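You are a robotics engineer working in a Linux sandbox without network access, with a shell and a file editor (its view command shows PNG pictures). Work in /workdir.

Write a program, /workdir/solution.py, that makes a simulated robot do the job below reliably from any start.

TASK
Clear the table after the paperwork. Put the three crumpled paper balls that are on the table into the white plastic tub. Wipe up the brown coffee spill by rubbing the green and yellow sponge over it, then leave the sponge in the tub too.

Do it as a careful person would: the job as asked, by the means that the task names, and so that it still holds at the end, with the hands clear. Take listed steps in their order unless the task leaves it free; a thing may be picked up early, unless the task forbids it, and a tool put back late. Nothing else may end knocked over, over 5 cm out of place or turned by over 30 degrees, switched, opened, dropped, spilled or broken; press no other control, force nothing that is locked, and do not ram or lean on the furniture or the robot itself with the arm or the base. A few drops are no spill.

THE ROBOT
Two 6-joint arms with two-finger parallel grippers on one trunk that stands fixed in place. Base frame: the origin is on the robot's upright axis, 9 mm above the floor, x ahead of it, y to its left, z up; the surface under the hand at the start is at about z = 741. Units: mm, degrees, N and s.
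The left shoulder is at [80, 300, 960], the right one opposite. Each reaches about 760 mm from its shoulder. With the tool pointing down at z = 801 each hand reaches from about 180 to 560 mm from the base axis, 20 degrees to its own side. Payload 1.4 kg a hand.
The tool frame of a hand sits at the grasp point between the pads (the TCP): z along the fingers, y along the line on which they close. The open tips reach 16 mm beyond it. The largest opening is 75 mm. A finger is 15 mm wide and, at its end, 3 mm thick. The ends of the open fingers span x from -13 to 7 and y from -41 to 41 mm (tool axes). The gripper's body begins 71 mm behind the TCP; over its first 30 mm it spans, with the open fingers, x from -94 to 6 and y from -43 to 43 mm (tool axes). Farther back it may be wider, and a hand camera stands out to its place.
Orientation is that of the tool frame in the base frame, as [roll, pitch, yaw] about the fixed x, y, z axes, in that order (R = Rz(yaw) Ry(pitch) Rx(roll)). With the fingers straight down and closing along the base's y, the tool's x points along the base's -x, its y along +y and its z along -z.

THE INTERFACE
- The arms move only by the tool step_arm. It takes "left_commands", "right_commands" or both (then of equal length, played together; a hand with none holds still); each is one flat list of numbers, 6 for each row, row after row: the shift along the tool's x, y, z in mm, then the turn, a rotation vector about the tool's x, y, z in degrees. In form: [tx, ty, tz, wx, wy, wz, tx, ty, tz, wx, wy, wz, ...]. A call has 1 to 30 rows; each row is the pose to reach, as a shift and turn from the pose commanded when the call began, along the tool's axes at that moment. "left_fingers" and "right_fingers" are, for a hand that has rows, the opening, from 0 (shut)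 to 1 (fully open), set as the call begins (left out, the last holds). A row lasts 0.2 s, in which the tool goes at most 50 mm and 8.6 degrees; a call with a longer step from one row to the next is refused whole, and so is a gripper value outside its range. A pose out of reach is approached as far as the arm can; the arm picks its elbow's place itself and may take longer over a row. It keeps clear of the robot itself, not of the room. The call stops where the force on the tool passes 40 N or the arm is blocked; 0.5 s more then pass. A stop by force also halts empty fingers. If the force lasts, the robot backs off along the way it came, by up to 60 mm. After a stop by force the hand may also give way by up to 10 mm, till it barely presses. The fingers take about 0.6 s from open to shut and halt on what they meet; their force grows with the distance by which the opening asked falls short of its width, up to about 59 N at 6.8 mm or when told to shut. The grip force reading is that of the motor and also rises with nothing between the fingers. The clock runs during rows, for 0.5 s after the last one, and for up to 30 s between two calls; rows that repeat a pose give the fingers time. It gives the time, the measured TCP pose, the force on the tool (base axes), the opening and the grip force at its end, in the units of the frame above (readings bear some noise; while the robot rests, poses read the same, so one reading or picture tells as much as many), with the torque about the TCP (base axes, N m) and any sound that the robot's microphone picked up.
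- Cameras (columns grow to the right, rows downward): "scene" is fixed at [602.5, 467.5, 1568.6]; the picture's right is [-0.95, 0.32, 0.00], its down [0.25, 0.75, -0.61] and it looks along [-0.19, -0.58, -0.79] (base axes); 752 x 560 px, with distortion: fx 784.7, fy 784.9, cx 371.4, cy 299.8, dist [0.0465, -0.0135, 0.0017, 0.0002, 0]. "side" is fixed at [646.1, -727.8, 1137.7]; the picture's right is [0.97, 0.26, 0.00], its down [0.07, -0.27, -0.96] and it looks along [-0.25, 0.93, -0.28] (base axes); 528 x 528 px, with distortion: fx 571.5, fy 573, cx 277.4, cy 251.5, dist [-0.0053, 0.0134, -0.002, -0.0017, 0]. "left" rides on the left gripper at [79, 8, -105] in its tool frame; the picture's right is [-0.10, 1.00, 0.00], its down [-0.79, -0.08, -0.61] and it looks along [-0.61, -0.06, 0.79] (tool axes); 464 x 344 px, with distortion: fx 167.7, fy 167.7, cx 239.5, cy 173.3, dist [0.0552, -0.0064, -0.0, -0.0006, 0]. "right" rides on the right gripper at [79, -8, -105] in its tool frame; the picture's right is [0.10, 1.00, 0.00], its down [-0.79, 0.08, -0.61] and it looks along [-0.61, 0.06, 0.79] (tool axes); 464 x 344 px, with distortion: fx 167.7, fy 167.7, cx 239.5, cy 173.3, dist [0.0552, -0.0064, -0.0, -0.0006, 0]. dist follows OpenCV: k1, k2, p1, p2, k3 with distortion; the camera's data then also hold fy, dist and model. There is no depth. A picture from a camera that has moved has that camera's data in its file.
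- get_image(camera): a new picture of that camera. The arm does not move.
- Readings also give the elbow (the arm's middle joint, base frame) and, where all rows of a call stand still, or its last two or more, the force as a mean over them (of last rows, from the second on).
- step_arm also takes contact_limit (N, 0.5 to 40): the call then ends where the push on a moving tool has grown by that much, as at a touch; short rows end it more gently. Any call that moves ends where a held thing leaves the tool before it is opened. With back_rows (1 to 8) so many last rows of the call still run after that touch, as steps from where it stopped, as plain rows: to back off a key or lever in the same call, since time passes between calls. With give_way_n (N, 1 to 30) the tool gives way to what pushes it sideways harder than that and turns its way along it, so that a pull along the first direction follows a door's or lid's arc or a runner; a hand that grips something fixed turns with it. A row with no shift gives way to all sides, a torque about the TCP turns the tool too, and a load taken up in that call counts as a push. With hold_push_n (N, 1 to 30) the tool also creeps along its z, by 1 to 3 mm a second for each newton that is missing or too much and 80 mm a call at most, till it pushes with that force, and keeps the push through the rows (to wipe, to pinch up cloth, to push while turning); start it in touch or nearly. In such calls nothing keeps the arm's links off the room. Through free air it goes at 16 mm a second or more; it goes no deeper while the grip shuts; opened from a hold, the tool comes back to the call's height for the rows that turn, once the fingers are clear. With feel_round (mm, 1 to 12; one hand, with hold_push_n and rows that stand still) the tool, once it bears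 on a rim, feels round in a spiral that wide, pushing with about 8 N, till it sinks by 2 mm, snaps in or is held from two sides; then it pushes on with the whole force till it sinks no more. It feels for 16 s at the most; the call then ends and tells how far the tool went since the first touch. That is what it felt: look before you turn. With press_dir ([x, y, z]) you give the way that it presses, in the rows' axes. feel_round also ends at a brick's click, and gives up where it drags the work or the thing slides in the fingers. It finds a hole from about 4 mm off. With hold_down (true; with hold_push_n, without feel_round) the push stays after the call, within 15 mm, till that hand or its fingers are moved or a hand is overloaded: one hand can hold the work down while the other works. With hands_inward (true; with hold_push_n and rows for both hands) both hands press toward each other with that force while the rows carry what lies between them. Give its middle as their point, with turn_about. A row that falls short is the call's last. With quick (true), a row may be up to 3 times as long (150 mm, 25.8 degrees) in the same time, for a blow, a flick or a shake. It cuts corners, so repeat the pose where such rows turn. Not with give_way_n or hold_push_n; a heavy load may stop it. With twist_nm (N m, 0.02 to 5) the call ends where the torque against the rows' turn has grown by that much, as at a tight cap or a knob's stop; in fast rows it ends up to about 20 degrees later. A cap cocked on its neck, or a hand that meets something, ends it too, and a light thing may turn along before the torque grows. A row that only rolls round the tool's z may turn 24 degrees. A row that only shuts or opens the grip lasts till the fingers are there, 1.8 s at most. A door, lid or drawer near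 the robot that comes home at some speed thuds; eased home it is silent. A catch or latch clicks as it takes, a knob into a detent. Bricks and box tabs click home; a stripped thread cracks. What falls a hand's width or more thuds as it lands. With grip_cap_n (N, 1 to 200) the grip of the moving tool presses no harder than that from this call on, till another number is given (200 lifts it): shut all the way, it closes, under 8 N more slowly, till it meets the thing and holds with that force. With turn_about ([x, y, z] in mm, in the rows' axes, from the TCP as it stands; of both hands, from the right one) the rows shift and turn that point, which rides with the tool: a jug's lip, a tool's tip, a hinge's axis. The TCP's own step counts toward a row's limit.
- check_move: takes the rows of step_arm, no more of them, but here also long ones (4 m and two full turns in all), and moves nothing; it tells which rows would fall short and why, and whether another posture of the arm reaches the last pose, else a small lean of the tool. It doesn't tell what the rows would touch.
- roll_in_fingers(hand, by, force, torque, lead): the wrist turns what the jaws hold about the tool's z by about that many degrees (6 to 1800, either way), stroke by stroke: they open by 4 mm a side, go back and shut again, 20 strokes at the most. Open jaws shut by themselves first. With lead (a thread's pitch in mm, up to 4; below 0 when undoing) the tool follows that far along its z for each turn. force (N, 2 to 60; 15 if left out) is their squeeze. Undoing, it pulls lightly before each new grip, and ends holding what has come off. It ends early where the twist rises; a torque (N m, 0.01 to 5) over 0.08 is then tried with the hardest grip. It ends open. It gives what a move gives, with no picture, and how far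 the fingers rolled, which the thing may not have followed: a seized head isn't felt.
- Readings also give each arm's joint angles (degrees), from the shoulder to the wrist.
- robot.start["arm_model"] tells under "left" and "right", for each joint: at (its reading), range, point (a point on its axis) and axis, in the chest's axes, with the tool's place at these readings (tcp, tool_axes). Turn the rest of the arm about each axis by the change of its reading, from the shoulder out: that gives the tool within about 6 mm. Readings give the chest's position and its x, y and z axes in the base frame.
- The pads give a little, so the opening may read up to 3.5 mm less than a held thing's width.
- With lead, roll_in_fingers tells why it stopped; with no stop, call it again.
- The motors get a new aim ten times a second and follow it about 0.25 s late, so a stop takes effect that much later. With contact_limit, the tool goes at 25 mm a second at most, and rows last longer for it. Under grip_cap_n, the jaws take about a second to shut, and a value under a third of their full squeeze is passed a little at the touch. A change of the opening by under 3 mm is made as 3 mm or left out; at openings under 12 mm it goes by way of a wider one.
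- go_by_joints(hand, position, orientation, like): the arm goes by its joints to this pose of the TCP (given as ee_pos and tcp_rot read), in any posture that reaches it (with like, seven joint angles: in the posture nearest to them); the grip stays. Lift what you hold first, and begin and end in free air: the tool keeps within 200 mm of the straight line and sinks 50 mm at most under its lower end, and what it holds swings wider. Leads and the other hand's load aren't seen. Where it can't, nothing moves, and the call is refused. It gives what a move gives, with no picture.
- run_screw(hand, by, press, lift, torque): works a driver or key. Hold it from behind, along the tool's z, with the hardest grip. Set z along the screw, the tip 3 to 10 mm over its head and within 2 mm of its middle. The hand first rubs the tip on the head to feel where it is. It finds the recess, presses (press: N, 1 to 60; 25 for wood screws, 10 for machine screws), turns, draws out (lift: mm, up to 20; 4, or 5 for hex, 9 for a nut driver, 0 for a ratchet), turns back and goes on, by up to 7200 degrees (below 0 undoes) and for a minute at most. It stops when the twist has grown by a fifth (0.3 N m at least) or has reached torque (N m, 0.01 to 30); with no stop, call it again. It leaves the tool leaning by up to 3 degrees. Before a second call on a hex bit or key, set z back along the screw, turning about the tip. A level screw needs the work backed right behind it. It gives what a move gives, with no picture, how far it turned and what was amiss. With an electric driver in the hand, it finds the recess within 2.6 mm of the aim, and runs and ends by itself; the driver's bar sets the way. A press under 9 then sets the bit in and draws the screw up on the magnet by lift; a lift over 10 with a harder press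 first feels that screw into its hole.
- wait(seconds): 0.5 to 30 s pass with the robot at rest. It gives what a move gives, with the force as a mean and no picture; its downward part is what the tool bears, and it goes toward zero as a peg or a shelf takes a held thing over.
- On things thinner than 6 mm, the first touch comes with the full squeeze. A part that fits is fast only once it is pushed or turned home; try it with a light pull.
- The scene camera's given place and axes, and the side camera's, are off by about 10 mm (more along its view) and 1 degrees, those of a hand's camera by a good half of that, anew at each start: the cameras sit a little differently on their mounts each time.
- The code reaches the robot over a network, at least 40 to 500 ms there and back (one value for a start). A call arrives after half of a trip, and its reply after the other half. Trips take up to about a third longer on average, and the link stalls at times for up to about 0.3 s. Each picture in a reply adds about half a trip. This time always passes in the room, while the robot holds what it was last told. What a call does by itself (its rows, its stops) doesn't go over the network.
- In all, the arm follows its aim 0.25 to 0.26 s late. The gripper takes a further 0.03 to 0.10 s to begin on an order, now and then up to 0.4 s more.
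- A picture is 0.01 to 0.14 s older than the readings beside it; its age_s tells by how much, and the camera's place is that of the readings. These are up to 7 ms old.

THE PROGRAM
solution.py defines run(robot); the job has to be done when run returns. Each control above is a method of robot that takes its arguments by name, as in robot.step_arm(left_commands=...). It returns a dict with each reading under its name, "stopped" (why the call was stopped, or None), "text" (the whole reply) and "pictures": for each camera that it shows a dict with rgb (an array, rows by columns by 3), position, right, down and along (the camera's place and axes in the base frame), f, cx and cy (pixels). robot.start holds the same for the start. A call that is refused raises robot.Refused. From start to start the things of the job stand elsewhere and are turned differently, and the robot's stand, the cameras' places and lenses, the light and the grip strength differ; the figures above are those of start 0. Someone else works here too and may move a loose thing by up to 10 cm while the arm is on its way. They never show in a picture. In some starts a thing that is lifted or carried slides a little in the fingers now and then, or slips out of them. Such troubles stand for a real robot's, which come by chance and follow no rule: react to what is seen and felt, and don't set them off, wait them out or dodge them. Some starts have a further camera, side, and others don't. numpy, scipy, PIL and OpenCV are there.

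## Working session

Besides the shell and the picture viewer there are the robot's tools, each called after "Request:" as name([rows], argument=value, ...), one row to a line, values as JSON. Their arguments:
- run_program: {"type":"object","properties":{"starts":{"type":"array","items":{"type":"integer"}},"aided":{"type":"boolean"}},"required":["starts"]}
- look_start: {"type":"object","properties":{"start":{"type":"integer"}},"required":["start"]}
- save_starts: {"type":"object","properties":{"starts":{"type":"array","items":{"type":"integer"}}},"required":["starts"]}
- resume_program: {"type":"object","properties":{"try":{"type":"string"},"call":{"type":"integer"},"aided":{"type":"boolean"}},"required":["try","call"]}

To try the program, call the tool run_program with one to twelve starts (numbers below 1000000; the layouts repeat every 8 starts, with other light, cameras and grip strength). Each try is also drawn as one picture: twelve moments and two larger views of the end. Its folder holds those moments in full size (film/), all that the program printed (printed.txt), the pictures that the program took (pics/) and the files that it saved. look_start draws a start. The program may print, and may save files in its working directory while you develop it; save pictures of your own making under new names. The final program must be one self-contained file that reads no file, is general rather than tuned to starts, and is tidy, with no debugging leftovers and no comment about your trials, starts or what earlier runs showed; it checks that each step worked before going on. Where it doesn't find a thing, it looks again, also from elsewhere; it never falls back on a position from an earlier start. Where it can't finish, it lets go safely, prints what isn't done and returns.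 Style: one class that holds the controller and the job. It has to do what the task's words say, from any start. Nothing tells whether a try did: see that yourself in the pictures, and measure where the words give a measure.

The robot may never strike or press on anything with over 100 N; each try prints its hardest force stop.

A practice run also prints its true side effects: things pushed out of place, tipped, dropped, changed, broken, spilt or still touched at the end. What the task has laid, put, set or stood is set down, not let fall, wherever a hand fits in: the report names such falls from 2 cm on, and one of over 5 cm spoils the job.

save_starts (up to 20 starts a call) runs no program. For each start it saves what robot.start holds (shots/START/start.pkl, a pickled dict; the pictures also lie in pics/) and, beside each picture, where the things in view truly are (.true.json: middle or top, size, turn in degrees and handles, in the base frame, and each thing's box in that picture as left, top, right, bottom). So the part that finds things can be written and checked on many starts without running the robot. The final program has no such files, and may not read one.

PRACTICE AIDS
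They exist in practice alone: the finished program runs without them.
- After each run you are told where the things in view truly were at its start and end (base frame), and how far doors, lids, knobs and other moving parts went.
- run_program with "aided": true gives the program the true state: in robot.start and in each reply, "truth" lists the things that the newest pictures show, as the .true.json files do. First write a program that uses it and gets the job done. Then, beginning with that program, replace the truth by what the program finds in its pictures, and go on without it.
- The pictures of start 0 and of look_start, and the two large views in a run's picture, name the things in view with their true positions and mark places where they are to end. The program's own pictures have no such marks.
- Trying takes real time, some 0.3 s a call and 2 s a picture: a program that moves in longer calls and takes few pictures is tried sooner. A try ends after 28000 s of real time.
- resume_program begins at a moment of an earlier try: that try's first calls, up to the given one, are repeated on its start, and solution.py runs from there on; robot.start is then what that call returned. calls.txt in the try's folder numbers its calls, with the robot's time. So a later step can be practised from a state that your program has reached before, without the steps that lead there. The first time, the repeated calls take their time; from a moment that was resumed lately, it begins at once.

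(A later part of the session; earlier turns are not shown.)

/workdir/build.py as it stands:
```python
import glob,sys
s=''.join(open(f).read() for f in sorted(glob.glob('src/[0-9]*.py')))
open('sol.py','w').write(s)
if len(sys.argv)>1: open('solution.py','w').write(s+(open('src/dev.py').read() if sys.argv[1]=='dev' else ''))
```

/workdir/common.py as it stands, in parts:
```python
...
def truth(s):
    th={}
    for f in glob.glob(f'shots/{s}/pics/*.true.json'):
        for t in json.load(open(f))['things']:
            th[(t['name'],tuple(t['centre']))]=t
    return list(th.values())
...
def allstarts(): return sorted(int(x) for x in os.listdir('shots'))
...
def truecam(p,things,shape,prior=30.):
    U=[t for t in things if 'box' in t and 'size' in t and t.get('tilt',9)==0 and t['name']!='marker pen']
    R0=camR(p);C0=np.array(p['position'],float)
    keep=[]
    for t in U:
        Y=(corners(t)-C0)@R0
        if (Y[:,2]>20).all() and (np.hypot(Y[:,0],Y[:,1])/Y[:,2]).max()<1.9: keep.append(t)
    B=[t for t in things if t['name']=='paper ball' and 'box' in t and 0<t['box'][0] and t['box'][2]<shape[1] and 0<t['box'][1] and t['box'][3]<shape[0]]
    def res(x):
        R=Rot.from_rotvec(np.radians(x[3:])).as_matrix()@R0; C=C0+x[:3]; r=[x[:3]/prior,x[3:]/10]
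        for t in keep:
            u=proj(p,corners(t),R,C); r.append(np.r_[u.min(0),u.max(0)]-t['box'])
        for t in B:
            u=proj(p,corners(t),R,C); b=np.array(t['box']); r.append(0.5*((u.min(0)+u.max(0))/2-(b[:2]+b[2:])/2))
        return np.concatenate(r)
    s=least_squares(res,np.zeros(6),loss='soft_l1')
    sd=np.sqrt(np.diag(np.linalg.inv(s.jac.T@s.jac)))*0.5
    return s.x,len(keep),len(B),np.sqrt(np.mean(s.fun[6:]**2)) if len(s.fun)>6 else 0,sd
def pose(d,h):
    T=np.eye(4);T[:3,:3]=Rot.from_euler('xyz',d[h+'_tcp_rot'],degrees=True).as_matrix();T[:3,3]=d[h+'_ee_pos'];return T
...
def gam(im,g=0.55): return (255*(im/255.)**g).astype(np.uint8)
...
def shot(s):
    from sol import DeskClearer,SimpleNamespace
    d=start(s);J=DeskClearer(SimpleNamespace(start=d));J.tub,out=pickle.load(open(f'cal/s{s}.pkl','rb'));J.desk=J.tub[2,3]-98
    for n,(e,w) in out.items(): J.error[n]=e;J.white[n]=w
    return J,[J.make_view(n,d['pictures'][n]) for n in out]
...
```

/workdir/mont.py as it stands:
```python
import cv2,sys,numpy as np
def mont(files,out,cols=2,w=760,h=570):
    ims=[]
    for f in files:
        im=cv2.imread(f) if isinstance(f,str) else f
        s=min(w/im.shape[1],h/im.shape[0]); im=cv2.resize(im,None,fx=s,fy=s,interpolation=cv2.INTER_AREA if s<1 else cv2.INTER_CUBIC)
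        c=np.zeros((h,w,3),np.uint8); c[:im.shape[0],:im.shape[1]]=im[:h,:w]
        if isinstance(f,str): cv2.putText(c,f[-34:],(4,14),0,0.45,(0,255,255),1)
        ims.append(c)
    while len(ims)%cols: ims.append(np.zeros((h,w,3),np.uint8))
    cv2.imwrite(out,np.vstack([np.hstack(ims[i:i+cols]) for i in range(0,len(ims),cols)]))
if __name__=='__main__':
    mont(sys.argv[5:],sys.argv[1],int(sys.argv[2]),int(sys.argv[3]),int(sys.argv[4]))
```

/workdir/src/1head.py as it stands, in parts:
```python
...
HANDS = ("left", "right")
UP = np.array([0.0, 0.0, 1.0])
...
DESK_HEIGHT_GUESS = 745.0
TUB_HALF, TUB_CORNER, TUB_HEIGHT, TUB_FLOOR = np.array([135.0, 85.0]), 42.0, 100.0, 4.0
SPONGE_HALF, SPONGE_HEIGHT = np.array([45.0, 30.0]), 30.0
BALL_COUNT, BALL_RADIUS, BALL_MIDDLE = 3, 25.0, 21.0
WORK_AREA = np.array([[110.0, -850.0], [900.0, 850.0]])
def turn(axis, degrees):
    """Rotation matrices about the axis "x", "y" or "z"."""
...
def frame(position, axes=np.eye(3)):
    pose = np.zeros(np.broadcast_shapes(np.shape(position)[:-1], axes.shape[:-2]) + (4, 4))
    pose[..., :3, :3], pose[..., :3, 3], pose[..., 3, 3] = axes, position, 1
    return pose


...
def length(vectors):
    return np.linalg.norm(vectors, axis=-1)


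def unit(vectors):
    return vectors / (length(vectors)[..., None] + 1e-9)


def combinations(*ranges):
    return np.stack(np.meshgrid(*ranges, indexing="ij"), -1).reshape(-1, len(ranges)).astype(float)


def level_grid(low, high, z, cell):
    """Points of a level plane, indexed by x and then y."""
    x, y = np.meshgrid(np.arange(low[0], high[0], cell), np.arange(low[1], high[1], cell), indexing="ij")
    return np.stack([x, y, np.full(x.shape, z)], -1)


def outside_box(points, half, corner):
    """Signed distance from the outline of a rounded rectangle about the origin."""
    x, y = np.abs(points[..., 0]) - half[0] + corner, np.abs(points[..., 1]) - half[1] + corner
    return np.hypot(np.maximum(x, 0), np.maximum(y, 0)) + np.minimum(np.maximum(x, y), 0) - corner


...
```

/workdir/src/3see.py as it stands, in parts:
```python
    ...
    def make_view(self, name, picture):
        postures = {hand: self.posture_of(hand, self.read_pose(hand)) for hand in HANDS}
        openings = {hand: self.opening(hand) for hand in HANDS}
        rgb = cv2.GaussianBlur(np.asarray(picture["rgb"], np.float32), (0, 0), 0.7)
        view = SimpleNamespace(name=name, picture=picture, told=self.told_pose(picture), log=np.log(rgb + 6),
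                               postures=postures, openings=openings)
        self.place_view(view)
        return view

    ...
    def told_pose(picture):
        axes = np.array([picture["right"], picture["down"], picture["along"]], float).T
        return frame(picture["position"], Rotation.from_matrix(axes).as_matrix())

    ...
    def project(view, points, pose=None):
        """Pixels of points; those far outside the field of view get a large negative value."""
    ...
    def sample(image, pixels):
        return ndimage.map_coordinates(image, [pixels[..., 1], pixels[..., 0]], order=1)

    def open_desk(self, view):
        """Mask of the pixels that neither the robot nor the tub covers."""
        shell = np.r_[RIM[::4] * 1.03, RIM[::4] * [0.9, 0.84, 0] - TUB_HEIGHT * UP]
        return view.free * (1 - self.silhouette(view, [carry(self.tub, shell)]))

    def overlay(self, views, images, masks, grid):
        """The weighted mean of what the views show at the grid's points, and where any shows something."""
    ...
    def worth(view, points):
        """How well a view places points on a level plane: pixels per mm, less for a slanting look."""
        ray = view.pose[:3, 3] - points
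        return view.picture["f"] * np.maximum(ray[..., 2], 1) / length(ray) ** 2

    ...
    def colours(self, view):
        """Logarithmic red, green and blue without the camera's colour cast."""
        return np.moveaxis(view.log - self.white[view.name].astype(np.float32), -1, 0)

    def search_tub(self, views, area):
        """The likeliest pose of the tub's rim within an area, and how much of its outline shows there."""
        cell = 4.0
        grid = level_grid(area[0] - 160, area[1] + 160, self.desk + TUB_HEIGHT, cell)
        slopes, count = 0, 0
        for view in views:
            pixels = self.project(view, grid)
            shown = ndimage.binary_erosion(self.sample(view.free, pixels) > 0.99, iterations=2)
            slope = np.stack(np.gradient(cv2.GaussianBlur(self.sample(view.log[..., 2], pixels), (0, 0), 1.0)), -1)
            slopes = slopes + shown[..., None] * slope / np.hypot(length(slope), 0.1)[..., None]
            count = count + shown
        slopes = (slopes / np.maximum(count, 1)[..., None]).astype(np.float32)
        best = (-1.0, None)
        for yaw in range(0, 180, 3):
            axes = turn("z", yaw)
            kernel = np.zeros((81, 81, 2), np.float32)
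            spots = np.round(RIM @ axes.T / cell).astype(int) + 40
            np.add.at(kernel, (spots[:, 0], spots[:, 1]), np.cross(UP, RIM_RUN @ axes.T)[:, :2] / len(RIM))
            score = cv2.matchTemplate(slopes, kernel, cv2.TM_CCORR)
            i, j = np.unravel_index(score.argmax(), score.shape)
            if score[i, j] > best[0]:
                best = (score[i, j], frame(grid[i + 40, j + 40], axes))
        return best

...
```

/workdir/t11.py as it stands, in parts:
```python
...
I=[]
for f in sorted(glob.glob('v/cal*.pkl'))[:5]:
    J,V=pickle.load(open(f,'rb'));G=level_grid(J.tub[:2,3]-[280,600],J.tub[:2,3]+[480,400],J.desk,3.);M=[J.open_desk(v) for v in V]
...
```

View /workdir/v/lay.png

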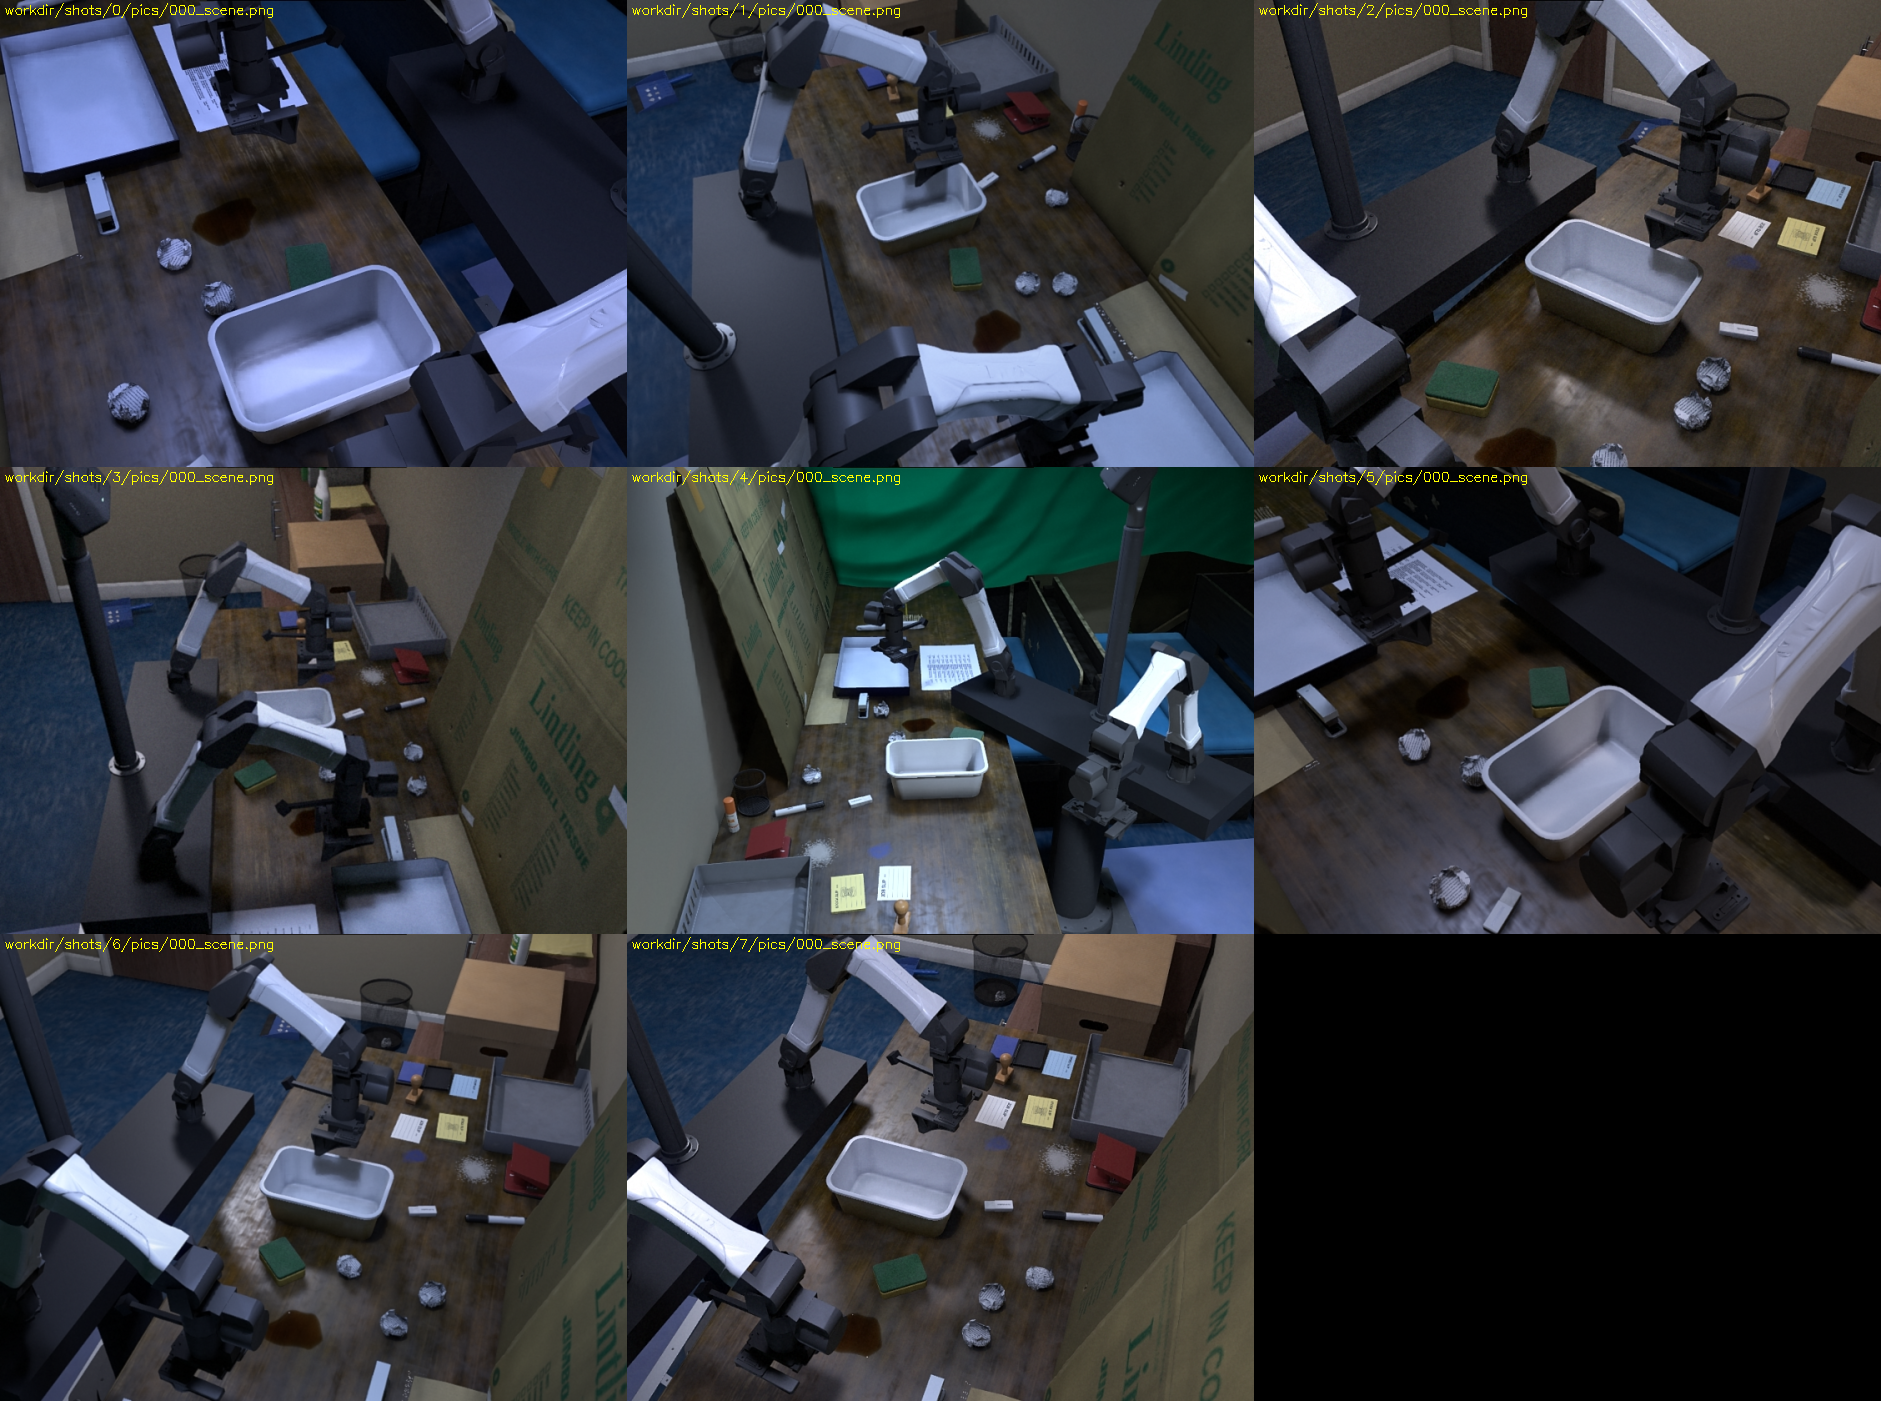

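```bash
cd /workdir && python - <<'E'
import re
s=open('src/1head.py').read()
s=s.replace('''def combinations(''','''def blur(image, sigma):
    return cv2.GaussianBlur(np.asarray(image, np.float32), (0, 0), sigma)


def combinations(''')
open('src/1head.py','w').write(s)
s=open('src/3see.py').read()
s=s.replace('''        rgb = cv2.GaussianBlur(np.asarray(picture["rgb"], np.float32), (0, 0), 0.7)
        view = SimpleNamespace(name=name, picture=picture, told=self.told_pose(picture), log=np.log(rgb + 6),
                               postures=postures, openings=openings)''','''        view = SimpleNamespace(name=name, picture=picture, told=self.told_pose(picture), postures=postures,
                               openings=openings, log=np.log(blur(picture["rgb"], 0.7) + 6))''')
s=s.replace("cv2.GaussianBlur(self.sample(view.log[..., 2], pixels), (0, 0), 1.0)","blur(self.sample(view.log[..., 2], pixels), 1.0)")
open('src/3see.py','w').write(s)
s=open('src/1head.py').read()
s=s.replace("42.0, 100.0, 4.0","42.0, 98.0, 4.0")
open('src/1head.py','w').write(s)
E
cat > src/4find.py <<'E'

    def facing_pixels(self, view, middles, offsets):
        """Pixels of points round each middle, given as offsets in the plane that faces the camera."""
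        rays = unit(middles - view.pose[:3, 3])
        across = unit(np.cross(rays, UP))
        down = np.cross(rays, across) * (0.86 + 0.14 * np.abs(rays[:, 2:]))
        return self.project(view, middles[:, None] + offsets @ np.stack([across, down], 1))

    def roundness(self, view, middles, pale, rough, mask):
        """How much of a ball's outline shows round each middle: paler or rougher within than without."""
        spokes = turn("z", np.arange(0, 360, 22.5))[:, :2, 0]
        rings = np.multiply.outer([6, 13, 19, 30, 36], spokes)
        pixels = self.facing_pixels(view, middles, rings.reshape(-1, 2)).reshape(-1, *rings.shape)
        pale, rough, mask = (np.moveaxis(self.sample(image, pixels), 1, 0) for image in (pale, rough, mask))
        shown = mask.min(0) > 0.99
        weights = shown / np.maximum(shown.sum(1, keepdims=True), 0.6 * len(spokes))
        contrast = np.maximum(((pale[:2].mean(0) - pale[3:].mean(0)) * weights).sum(1, keepdims=True), 0.8)
        paler = ((pale[1:3].min(0) + pale[2]) / 2 - pale[3:].max(0)) / (0.7 * contrast)
        rougher = (rough[1:3].min(0) - rough[3:].mean(0)) / 1.3
        return (np.clip(np.maximum(paler, rougher), -0.5, 1) * weights).sum(1)

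    def ball_sightings(self, view, area):
        """Round things that a view shows on the desk, each with the log-odds of its being a paper ball."""
        red, green, blue = self.colours(view)
        tint = np.hypot(blur(blue - red, 0.8), 1.5 * blur(green - (red + blue) / 2, 0.8))
        rough = np.log(blur(np.abs(blue - blur(blue, 1.5)), 1.0) + 0.005)
        mask = self.open_desk(view)
        grid = level_grid(*area, self.desk + BALL_MIDDLE, 4.0)
        pixels = self.project(view, grid)
        tried = (self.sample(mask, pixels) > 0.99) & (self.sample(tint, pixels) < 0.35) & self.at_hand(grid)
        tried &= unit(view.pose[:3, 3] - grid)[..., 2] > 0.2
        if not tried.any():
            return []
        score = np.zeros(tried.shape)
        score[tried] = self.roundness(view, grid[tried], blue - 1.5 * np.clip(tint, 0.08, 0.5), rough, mask)
        score = blur(score, 0.7)
        offsets = combinations(*[np.arange(-33, 34, 1.5)] * 2)
        radius = length(offsets).reshape(45, 45)
        sightings = []
        for peak in zip(*np.nonzero((score == ndimage.maximum_filter(score, 17)) & (score > 0.3))):
            off_ray = length(np.cross(grid - grid[peak], unit(grid[peak] - view.pose[:3, 3])))
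            weights = np.maximum(score - 0.75 * score[peak], 0) * (off_ray < 16)
            middle = np.tensordot(weights, grid) / weights.sum()
            patch = self.facing_pixels(view, middle[None], offsets).reshape(45, 45, 2)
            shade = blur(self.sample(blue, patch), 0.6)
            slope = np.stack(np.gradient(shade), -1) @ [1, 1j]
            edges = slope[radius < 28]
            traits = [score[peak], np.abs((np.abs(edges) * np.exp(4j * np.angle(edges))).sum()) / np.abs(edges).sum(),
                      np.log(np.percentile(np.abs(slope[radius < 14]), 25) + 0.002),
                      np.percentile(self.sample(tint, patch[radius < 20]), 70),
                      min(shade[radius < 14].mean() - np.median(green), 0.6), 1]
            sightings.append(SimpleNamespace(view=view, middle=middle, odds=BALL_TRAIT_WEIGHTS @ traits, traits=traits))
        return sightings

    def at_hand(self, points):
        """Which points are not far beyond the reach of the arms."""
        return np.min([length(points[..., :2] - self.shoulder[hand][:2]) for hand in HANDS], 0) < 830

    def find_balls(self, views, area, least_odds=0.0):
        """Middles of the paper balls that lie on the desk within an area, the surest first."""
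        sightings = [sighting for view in views for sighting in self.ball_sightings(view, area)]
        if not sightings:
            return []
        middles = np.array([s.middle for s in sightings])
        rays = unit(middles - [s.view.pose[:3, 3] for s in sightings])
        worths = np.array([self.worth(s.view, s.middle) for s in sightings])
        votes = worths * np.clip([s.odds - least_odds for s in sightings], -4, 8)
        balls, left = [], np.ones(len(sightings), bool)
        for seed in np.argsort(-votes):
            same = left & (length(np.cross(middles - middles[seed], rays)) < 30)
            if left[seed] and votes[same].sum() > 0:
                weights = worths * np.maximum(votes, 0) * same
                balls.append((votes[same].sum(), weights @ middles / weights.sum()))
                left &= ~same
        return [middle for _, middle in sorted(balls, key=lambda ball: -ball[0])]

    def find_sponge(self, views, area):
        """The pose of the sponge's middle, from the outline of its green side, or None."""
        images = [np.clip(np.minimum(g - r + 0.05, g - b) / 0.2, 0, 1) for r, g, b in map(self.colours, views)]
        grid = level_grid(area[0] - 80, area[1] + 80, self.desk + SPONGE_HEIGHT - 3, 3.0)
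        colour, shown = self.overlay(views, images, [self.open_desk(view) for view in views], grid)
        blobs = (blur(colour, 6) - blur(colour, 16)) * self.at_hand(grid)
        peaks = (blobs == ndimage.maximum_filter(blobs, 25)) & (blobs > 0.15)
        best = (0.55, None)
        for middle in grid[peaks]:
            near = shown & (length(grid - middle) < 110)
            points, evidence = grid[near], colour[near]

            def outside(x):
                return outside_box((points - middle - [x[0], x[1], 0]) @ turn("z", x[2]), SPONGE_HALF, 8.0)

            def misfit(x):
                return (evidence - 0.5) @ np.tanh(outside(x) / 3)

            x = min(combinations([-15, 0, 15], [-15, 0, 15], range(0, 180, 15)), key=misfit)
            x = optimize.minimize(misfit, x, method="BFGS", options={"gtol": 0.1}).x
            within, around = outside(x) < -3, np.abs(outside(x) - 16) < 8
            score = evidence[within].sum() / max(within.sum(), 300) - 2 * evidence[around].sum() / max(around.sum(), 1)
            if score > best[0]:
                best = (score, frame(np.r_[middle[:2] + x[:2], self.desk + SPONGE_HEIGHT / 2], turn("z", x[2])))
        self.dbg = best[0]
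        return best[1]
E
sed -i 's/^WORK_AREA = .*/# Log-odds of a paper ball from its roundness, squareness of edges, roughness, tint and brightness, and a constant.\nBALL_TRAIT_WEIGHTS = np.array([16.1, -14.2, 3.57, -25.1, 3.54, 3.8])\n&/' src/1head.py
python build.py
cat > t12.py <<'E'
from common import *
from sol import *
import time
from mont import mont
np.set_printoptions(precision=2,suppress=True,linewidth=200)
def sets():
    for s in allstarts(): yield (s,)+shot(s)
    for f in sorted(glob.glob('v/cal*.pkl')):
        J,V=pickle.load(open(f,'rb'));J.desk=J.tub[2,3]-98;yield int(f[5:-4]),J,V
if __name__=='__main__':
  A=[]
  for s,J,V in sets():
    T=truth(s);Bs=np.array([t['centre'] for t in T if t['name']=='paper ball'])
    for v in V:
        for g in J.ball_sightings(v,WORK_AREA):
            A.append((s,v.name,g.middle,g.traits,length(np.cross(Bs-g.middle,unit(g.middle-v.pose[:3,3]))).min(),gam(patch(J,v,g.middle),.8),v.picture['f']/length(g.middle-v.pose[:3,3])))
    t=time.time();P=J.find_sponge(V,WORK_AREA);sp=[t['centre'] for t in T if t['name']=='sponge']
    print(s,len(V),None if P is None or not sp else (P[:2,3]-sp[0][:2]).round(0),round(float(J.dbg),2),round(time.time()-t,1),end=' | ')
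  pickle.dump(A,open('v/cands2.pkl','wb'))
E
time python t12.py
```

```text
0 2 [2. 1.] 0.9 0.1 | 1 2 [ 2. 10.] 0.87 0.1 | 2 1 [ 1. 10.] 1.0 0.1 | Traceback (most recent call last):
  File "/workdir/t12.py", line 17, in <module>
    t=time.time();P=J.find_sponge(V,WORK_AREA);sp=[t['centre'] for t in T if t['name']=='sponge']
                    ~~~~~~~~~~~~~^^^^^^^^^^^^^
  File "/workdir/sol.py", line 555, in find_sponge
    colour, shown = self.overlay(views, images, [self.open_desk(view) for view in views], grid)
                    ~~~~~~~~~~~~^^^^^^^^^^^^^^^^^^^^^^^^^^^^^^^^^^^^^^^^^^^^^^^^^^^^^^^^^^^^^^^
  File "/workdir/sol.py", line 304, in overlay
    return (total / weights).astype(np.float32), weights > 1e-6
           ^^^^^^^^^^^^^^^^^^^^^^^^
AttributeError: 'float' object has no attribute 'astype'

real	0m2.004s
user	0m1.988s
sys	0m0.187s
```

```bash
cd /workdir && sed -i 's/    for s in allstarts(): yield (s,)+shot(s)/    for s in allstarts():\n        J,V=shot(s)\n        if V: yield s,J,V/' t12.py && time python t12.py
cat > t13.py <<'E'
from common import *
from mont import mont
from scipy.optimize import minimize
import sys
np.set_printoptions(precision=2,suppress=True,linewidth=200)
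A=[a for f in glob.glob('v/cands[2-9].pkl') for a in pickle.load(open(f,'rb')) if (a[4]<16 or a[4]>35) and a[6]>.3]
X=np.array([a[3][:-1] for a in A]);y=np.array([a[4]<16 for a in A])*2.-1;mu=X.mean(0);sd=X.std(0);Z=(X-mu)/sd
D=np.c_[Z,np.ones(len(Z))]
f=lambda w:(np.logaddexp(0,-y*(D@w)).sum()+.3*w[:-1]@w[:-1],-D.T@(y/(1+np.exp(y*(D@w))))+.6*np.r_[w[:-1],0])
r=minimize(f,np.zeros(D.shape[1]),jac=True);w=r.x;s=D@w
print((y>0).sum(),(y<0).sum(),round(r.fun,1),'fn',((s<0)&(y>0)).sum(),'fp',((s>0)&(y<0)).sum(),w[:-1]/sd,(w[-1]-w[:-1]@(mu/sd)).round(2))
print(np.percentile(X[y>0],[2,50,98],axis=0),np.percentile([a[4] for a in A if a[4]<16],[50,90]))
o=np.argsort(s)
def lab(i): im=A[i][5].copy();cv2.putText(im,'%.1f'%s[i],(0,9),0,.35,(0,255,255));return im
mont([lab(i) for i in [i for i in o if y[i]>0][:20]+[i for i in o[::-1] if y[i]<0][:20]],'v/a.png',20,62,62)
E
python t13.py
```

```text
0 2 [2. 1.] 0.9 0.1 | 1 2 [ 2. 10.] 0.87 0.1 | 2 1 [ 1. 10.] 1.0 0.1 | 4 2 None 0.55 0.1 | 5 2 [-1. 22.] 0.73 0.1 | 6 1 [-0.  6.] 1.0 0.1 | 7 2 [-4.  8.] 0.89 0.1 | 8 1 None 0.55 0.1 | 10 1 [1. 2.] 1.0 0.1 | 12 2 [4. 1.] 0.93 0.1 | 14 2 [-4.  6.] 0.86 0.1 | 15 2 [8. 8.] 0.8 0.1 | 17 1 [0. 7.] 1.0 0.1 | 18 1 None 0.55 0.0 | 19 1 [-3. 22.] 1.0 0.1 | 20 2 [ 4. -1.] 0.81 0.1 | 21 2 [24. 28.] 0.75 0.1 | 22 2 [-3.  6.] 0.92 0.1 | 23 2 [-3.  4.] 0.96 0.1 | 24 1 [-1.  5.] 1.0 0.1 | 25 1 [-3. -3.] 0.96 0.1 | 26 1 [-1.  2.] 1.0 0.1 | 27 1 [-1.  4.] 1.0 0.1 | 28 2 [4. 0.] 0.96 0.1 | 29 1 None 0.55 0.0 | 30 2 [-1.  7.] 0.86 0.1 | 31 1 [-5.  2.] 1.0 0.1 | 32 2 [-3. -1.] 0.96 0.1 | 33 2 [ 2. 11.] 1.0 0.2 | 34 2 [-1. 10.] 0.85 0.1 | 35 1 [0. 1.] 1.0 0.1 | 36 2 [4. 0.] 0.94 0.1 | 37 1 [-1.  5.] 1.0 0.1 | 38 1 [-2. 11.] 1.0 0.0 | 39 2 [-2. 14.] 0.96 0.1 | 40 1 [-1.  6.] 1.0 0.1 | 41 1 [ 0. 10.] 1.0 0.0 |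 42 1 None 0.55 0.0 | 43 1 None 0.55 0.1 | 45 1 [2. 4.] 1.0 0.1 | 46 1 [ 5. -8.] 0.55 0.1 | 47 1 [-2. 19.] 0.97 0.1 | 48 2 [0. 6.] 0.92 0.1 | 49 1 [1. 9.] 1.0 0.1 | 50 1 [3. 1.] 1.0 0.1 | 51 1 [-1. -2.] 1.0 0.1 | 52 2 [3. 1.] 0.92 0.1 | 53 1 [1. 4.] 1.0 0.1 | 54 2 [-2.  8.] 0.99 0.1 | 55 1 [-5.  5.] 1.0 0.1 | 56 2 [-3. 23.] 0.82 0.1 | 57 1 [ 7. 16.] 0.97 0.0 | 58 1 None 0.55 0.0 | 59 1 [1. 2.] 1.0 0.1 | 0 16 [-7.  4.] 0.94 0.3 | 1 16 [-6. -3.] 0.97 0.3 | 2 16 [-4.  6.] 0.94 0.3 | 3 16 [-8.  5.] 0.96 0.3 | 34 16 [-4.  7.] 0.91 0.3 | 4 16 [4. 6.] 0.77 0.3 | 5 16 [-4.  2.] 0.99 0.3 | 362 3467 85.7 fn 9 fp 7 [ 15.23 -10.25   3.03 -22.15   2.68] 2.84
[[ 0.65  0.02 -4.33  0.02  0.13]
 [ 0.88  0.1  -3.62  0.04  0.6 ]
 [ 0.95  0.43 -2.46  0.14  0.6 ]] [ 7.52 13.36]
real	0m54.892s
user	0m51.790s
sys	0m3.250s
```

View /workdir/v/a.png

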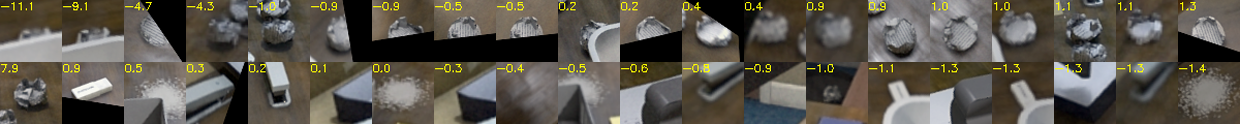

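```bash
cd /workdir && sed -i 's/^BALL_TRAIT_WEIGHTS = .*/BALL_TRAIT_WEIGHTS = np.array([15.2, -10.2, 3.0, -22.0, 2.7, 2.7])/' src/1head.py && cat >> src/4find.py <<'E'

    def coffee_map(self, views, area):
        """A grid on the desk, how much each point has the colour of coffee (0 to 1), and where that was seen."""
        images = [np.clip(np.minimum((r - g - 0.2) / 0.35, (g - b - 0.15) / 0.3), 0, 1)
                  for r, g, b in map(self.colours, views)]
        grid = level_grid(*area, self.desk, 3.0)
        return grid, *self.overlay(views, images, [self.open_desk(view) for view in views], grid)

    def map_clutter(self, views):
        """Maps the distance from whatever is not bare wood."""
        grid = level_grid(*WORK_AREA, self.desk + 10, CLUTTER_CELL)
        images = [(blur(r - b, 1.5) > 0.2) * 1.0 for r, _, b in map(self.colours, views)]
        wood, shown = self.overlay(views, images, [self.open_desk(view) for view in views], grid)
        return wood
E
sed -i 's/^WORK_AREA = .*/&\nCLUTTER_CELL, CLUTTER_HEIGHT = 4.0, 48.0/' src/1head.py; python build.py; cat > t14.py <<'E'
from t12 import *
I=[];K=[]
for s,J,V in sets():
    G,c,sh=J.coffee_map(V,WORK_AREA)
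    if len(V)>2: K+=[cv2.cvtColor((x*255).astype(np.uint8),8) for x in(c,J.map_clutter(V))]
    a=J.tub[:3,1]*np.sign(J.tub[1,1]);m=J.tub[:3,3]-330*a+50*np.cross(a,UP)
    for v in V:
        G,c,sh=J.coffee_map([v],m[:2]+np.array([[-110],[110]]))
        if sh[25:50,25:50].mean()>.7: I.append(np.vstack([gam(patch(J,v,m,110,74),.7),cv2.cvtColor((c*255).astype(np.uint8),8)]))
print(len(I));mont(I[::2],'v/a.png',22,74,148);mont(K,'v/b.png',4,425,198)
E
python t14.py
```

```text
125
```

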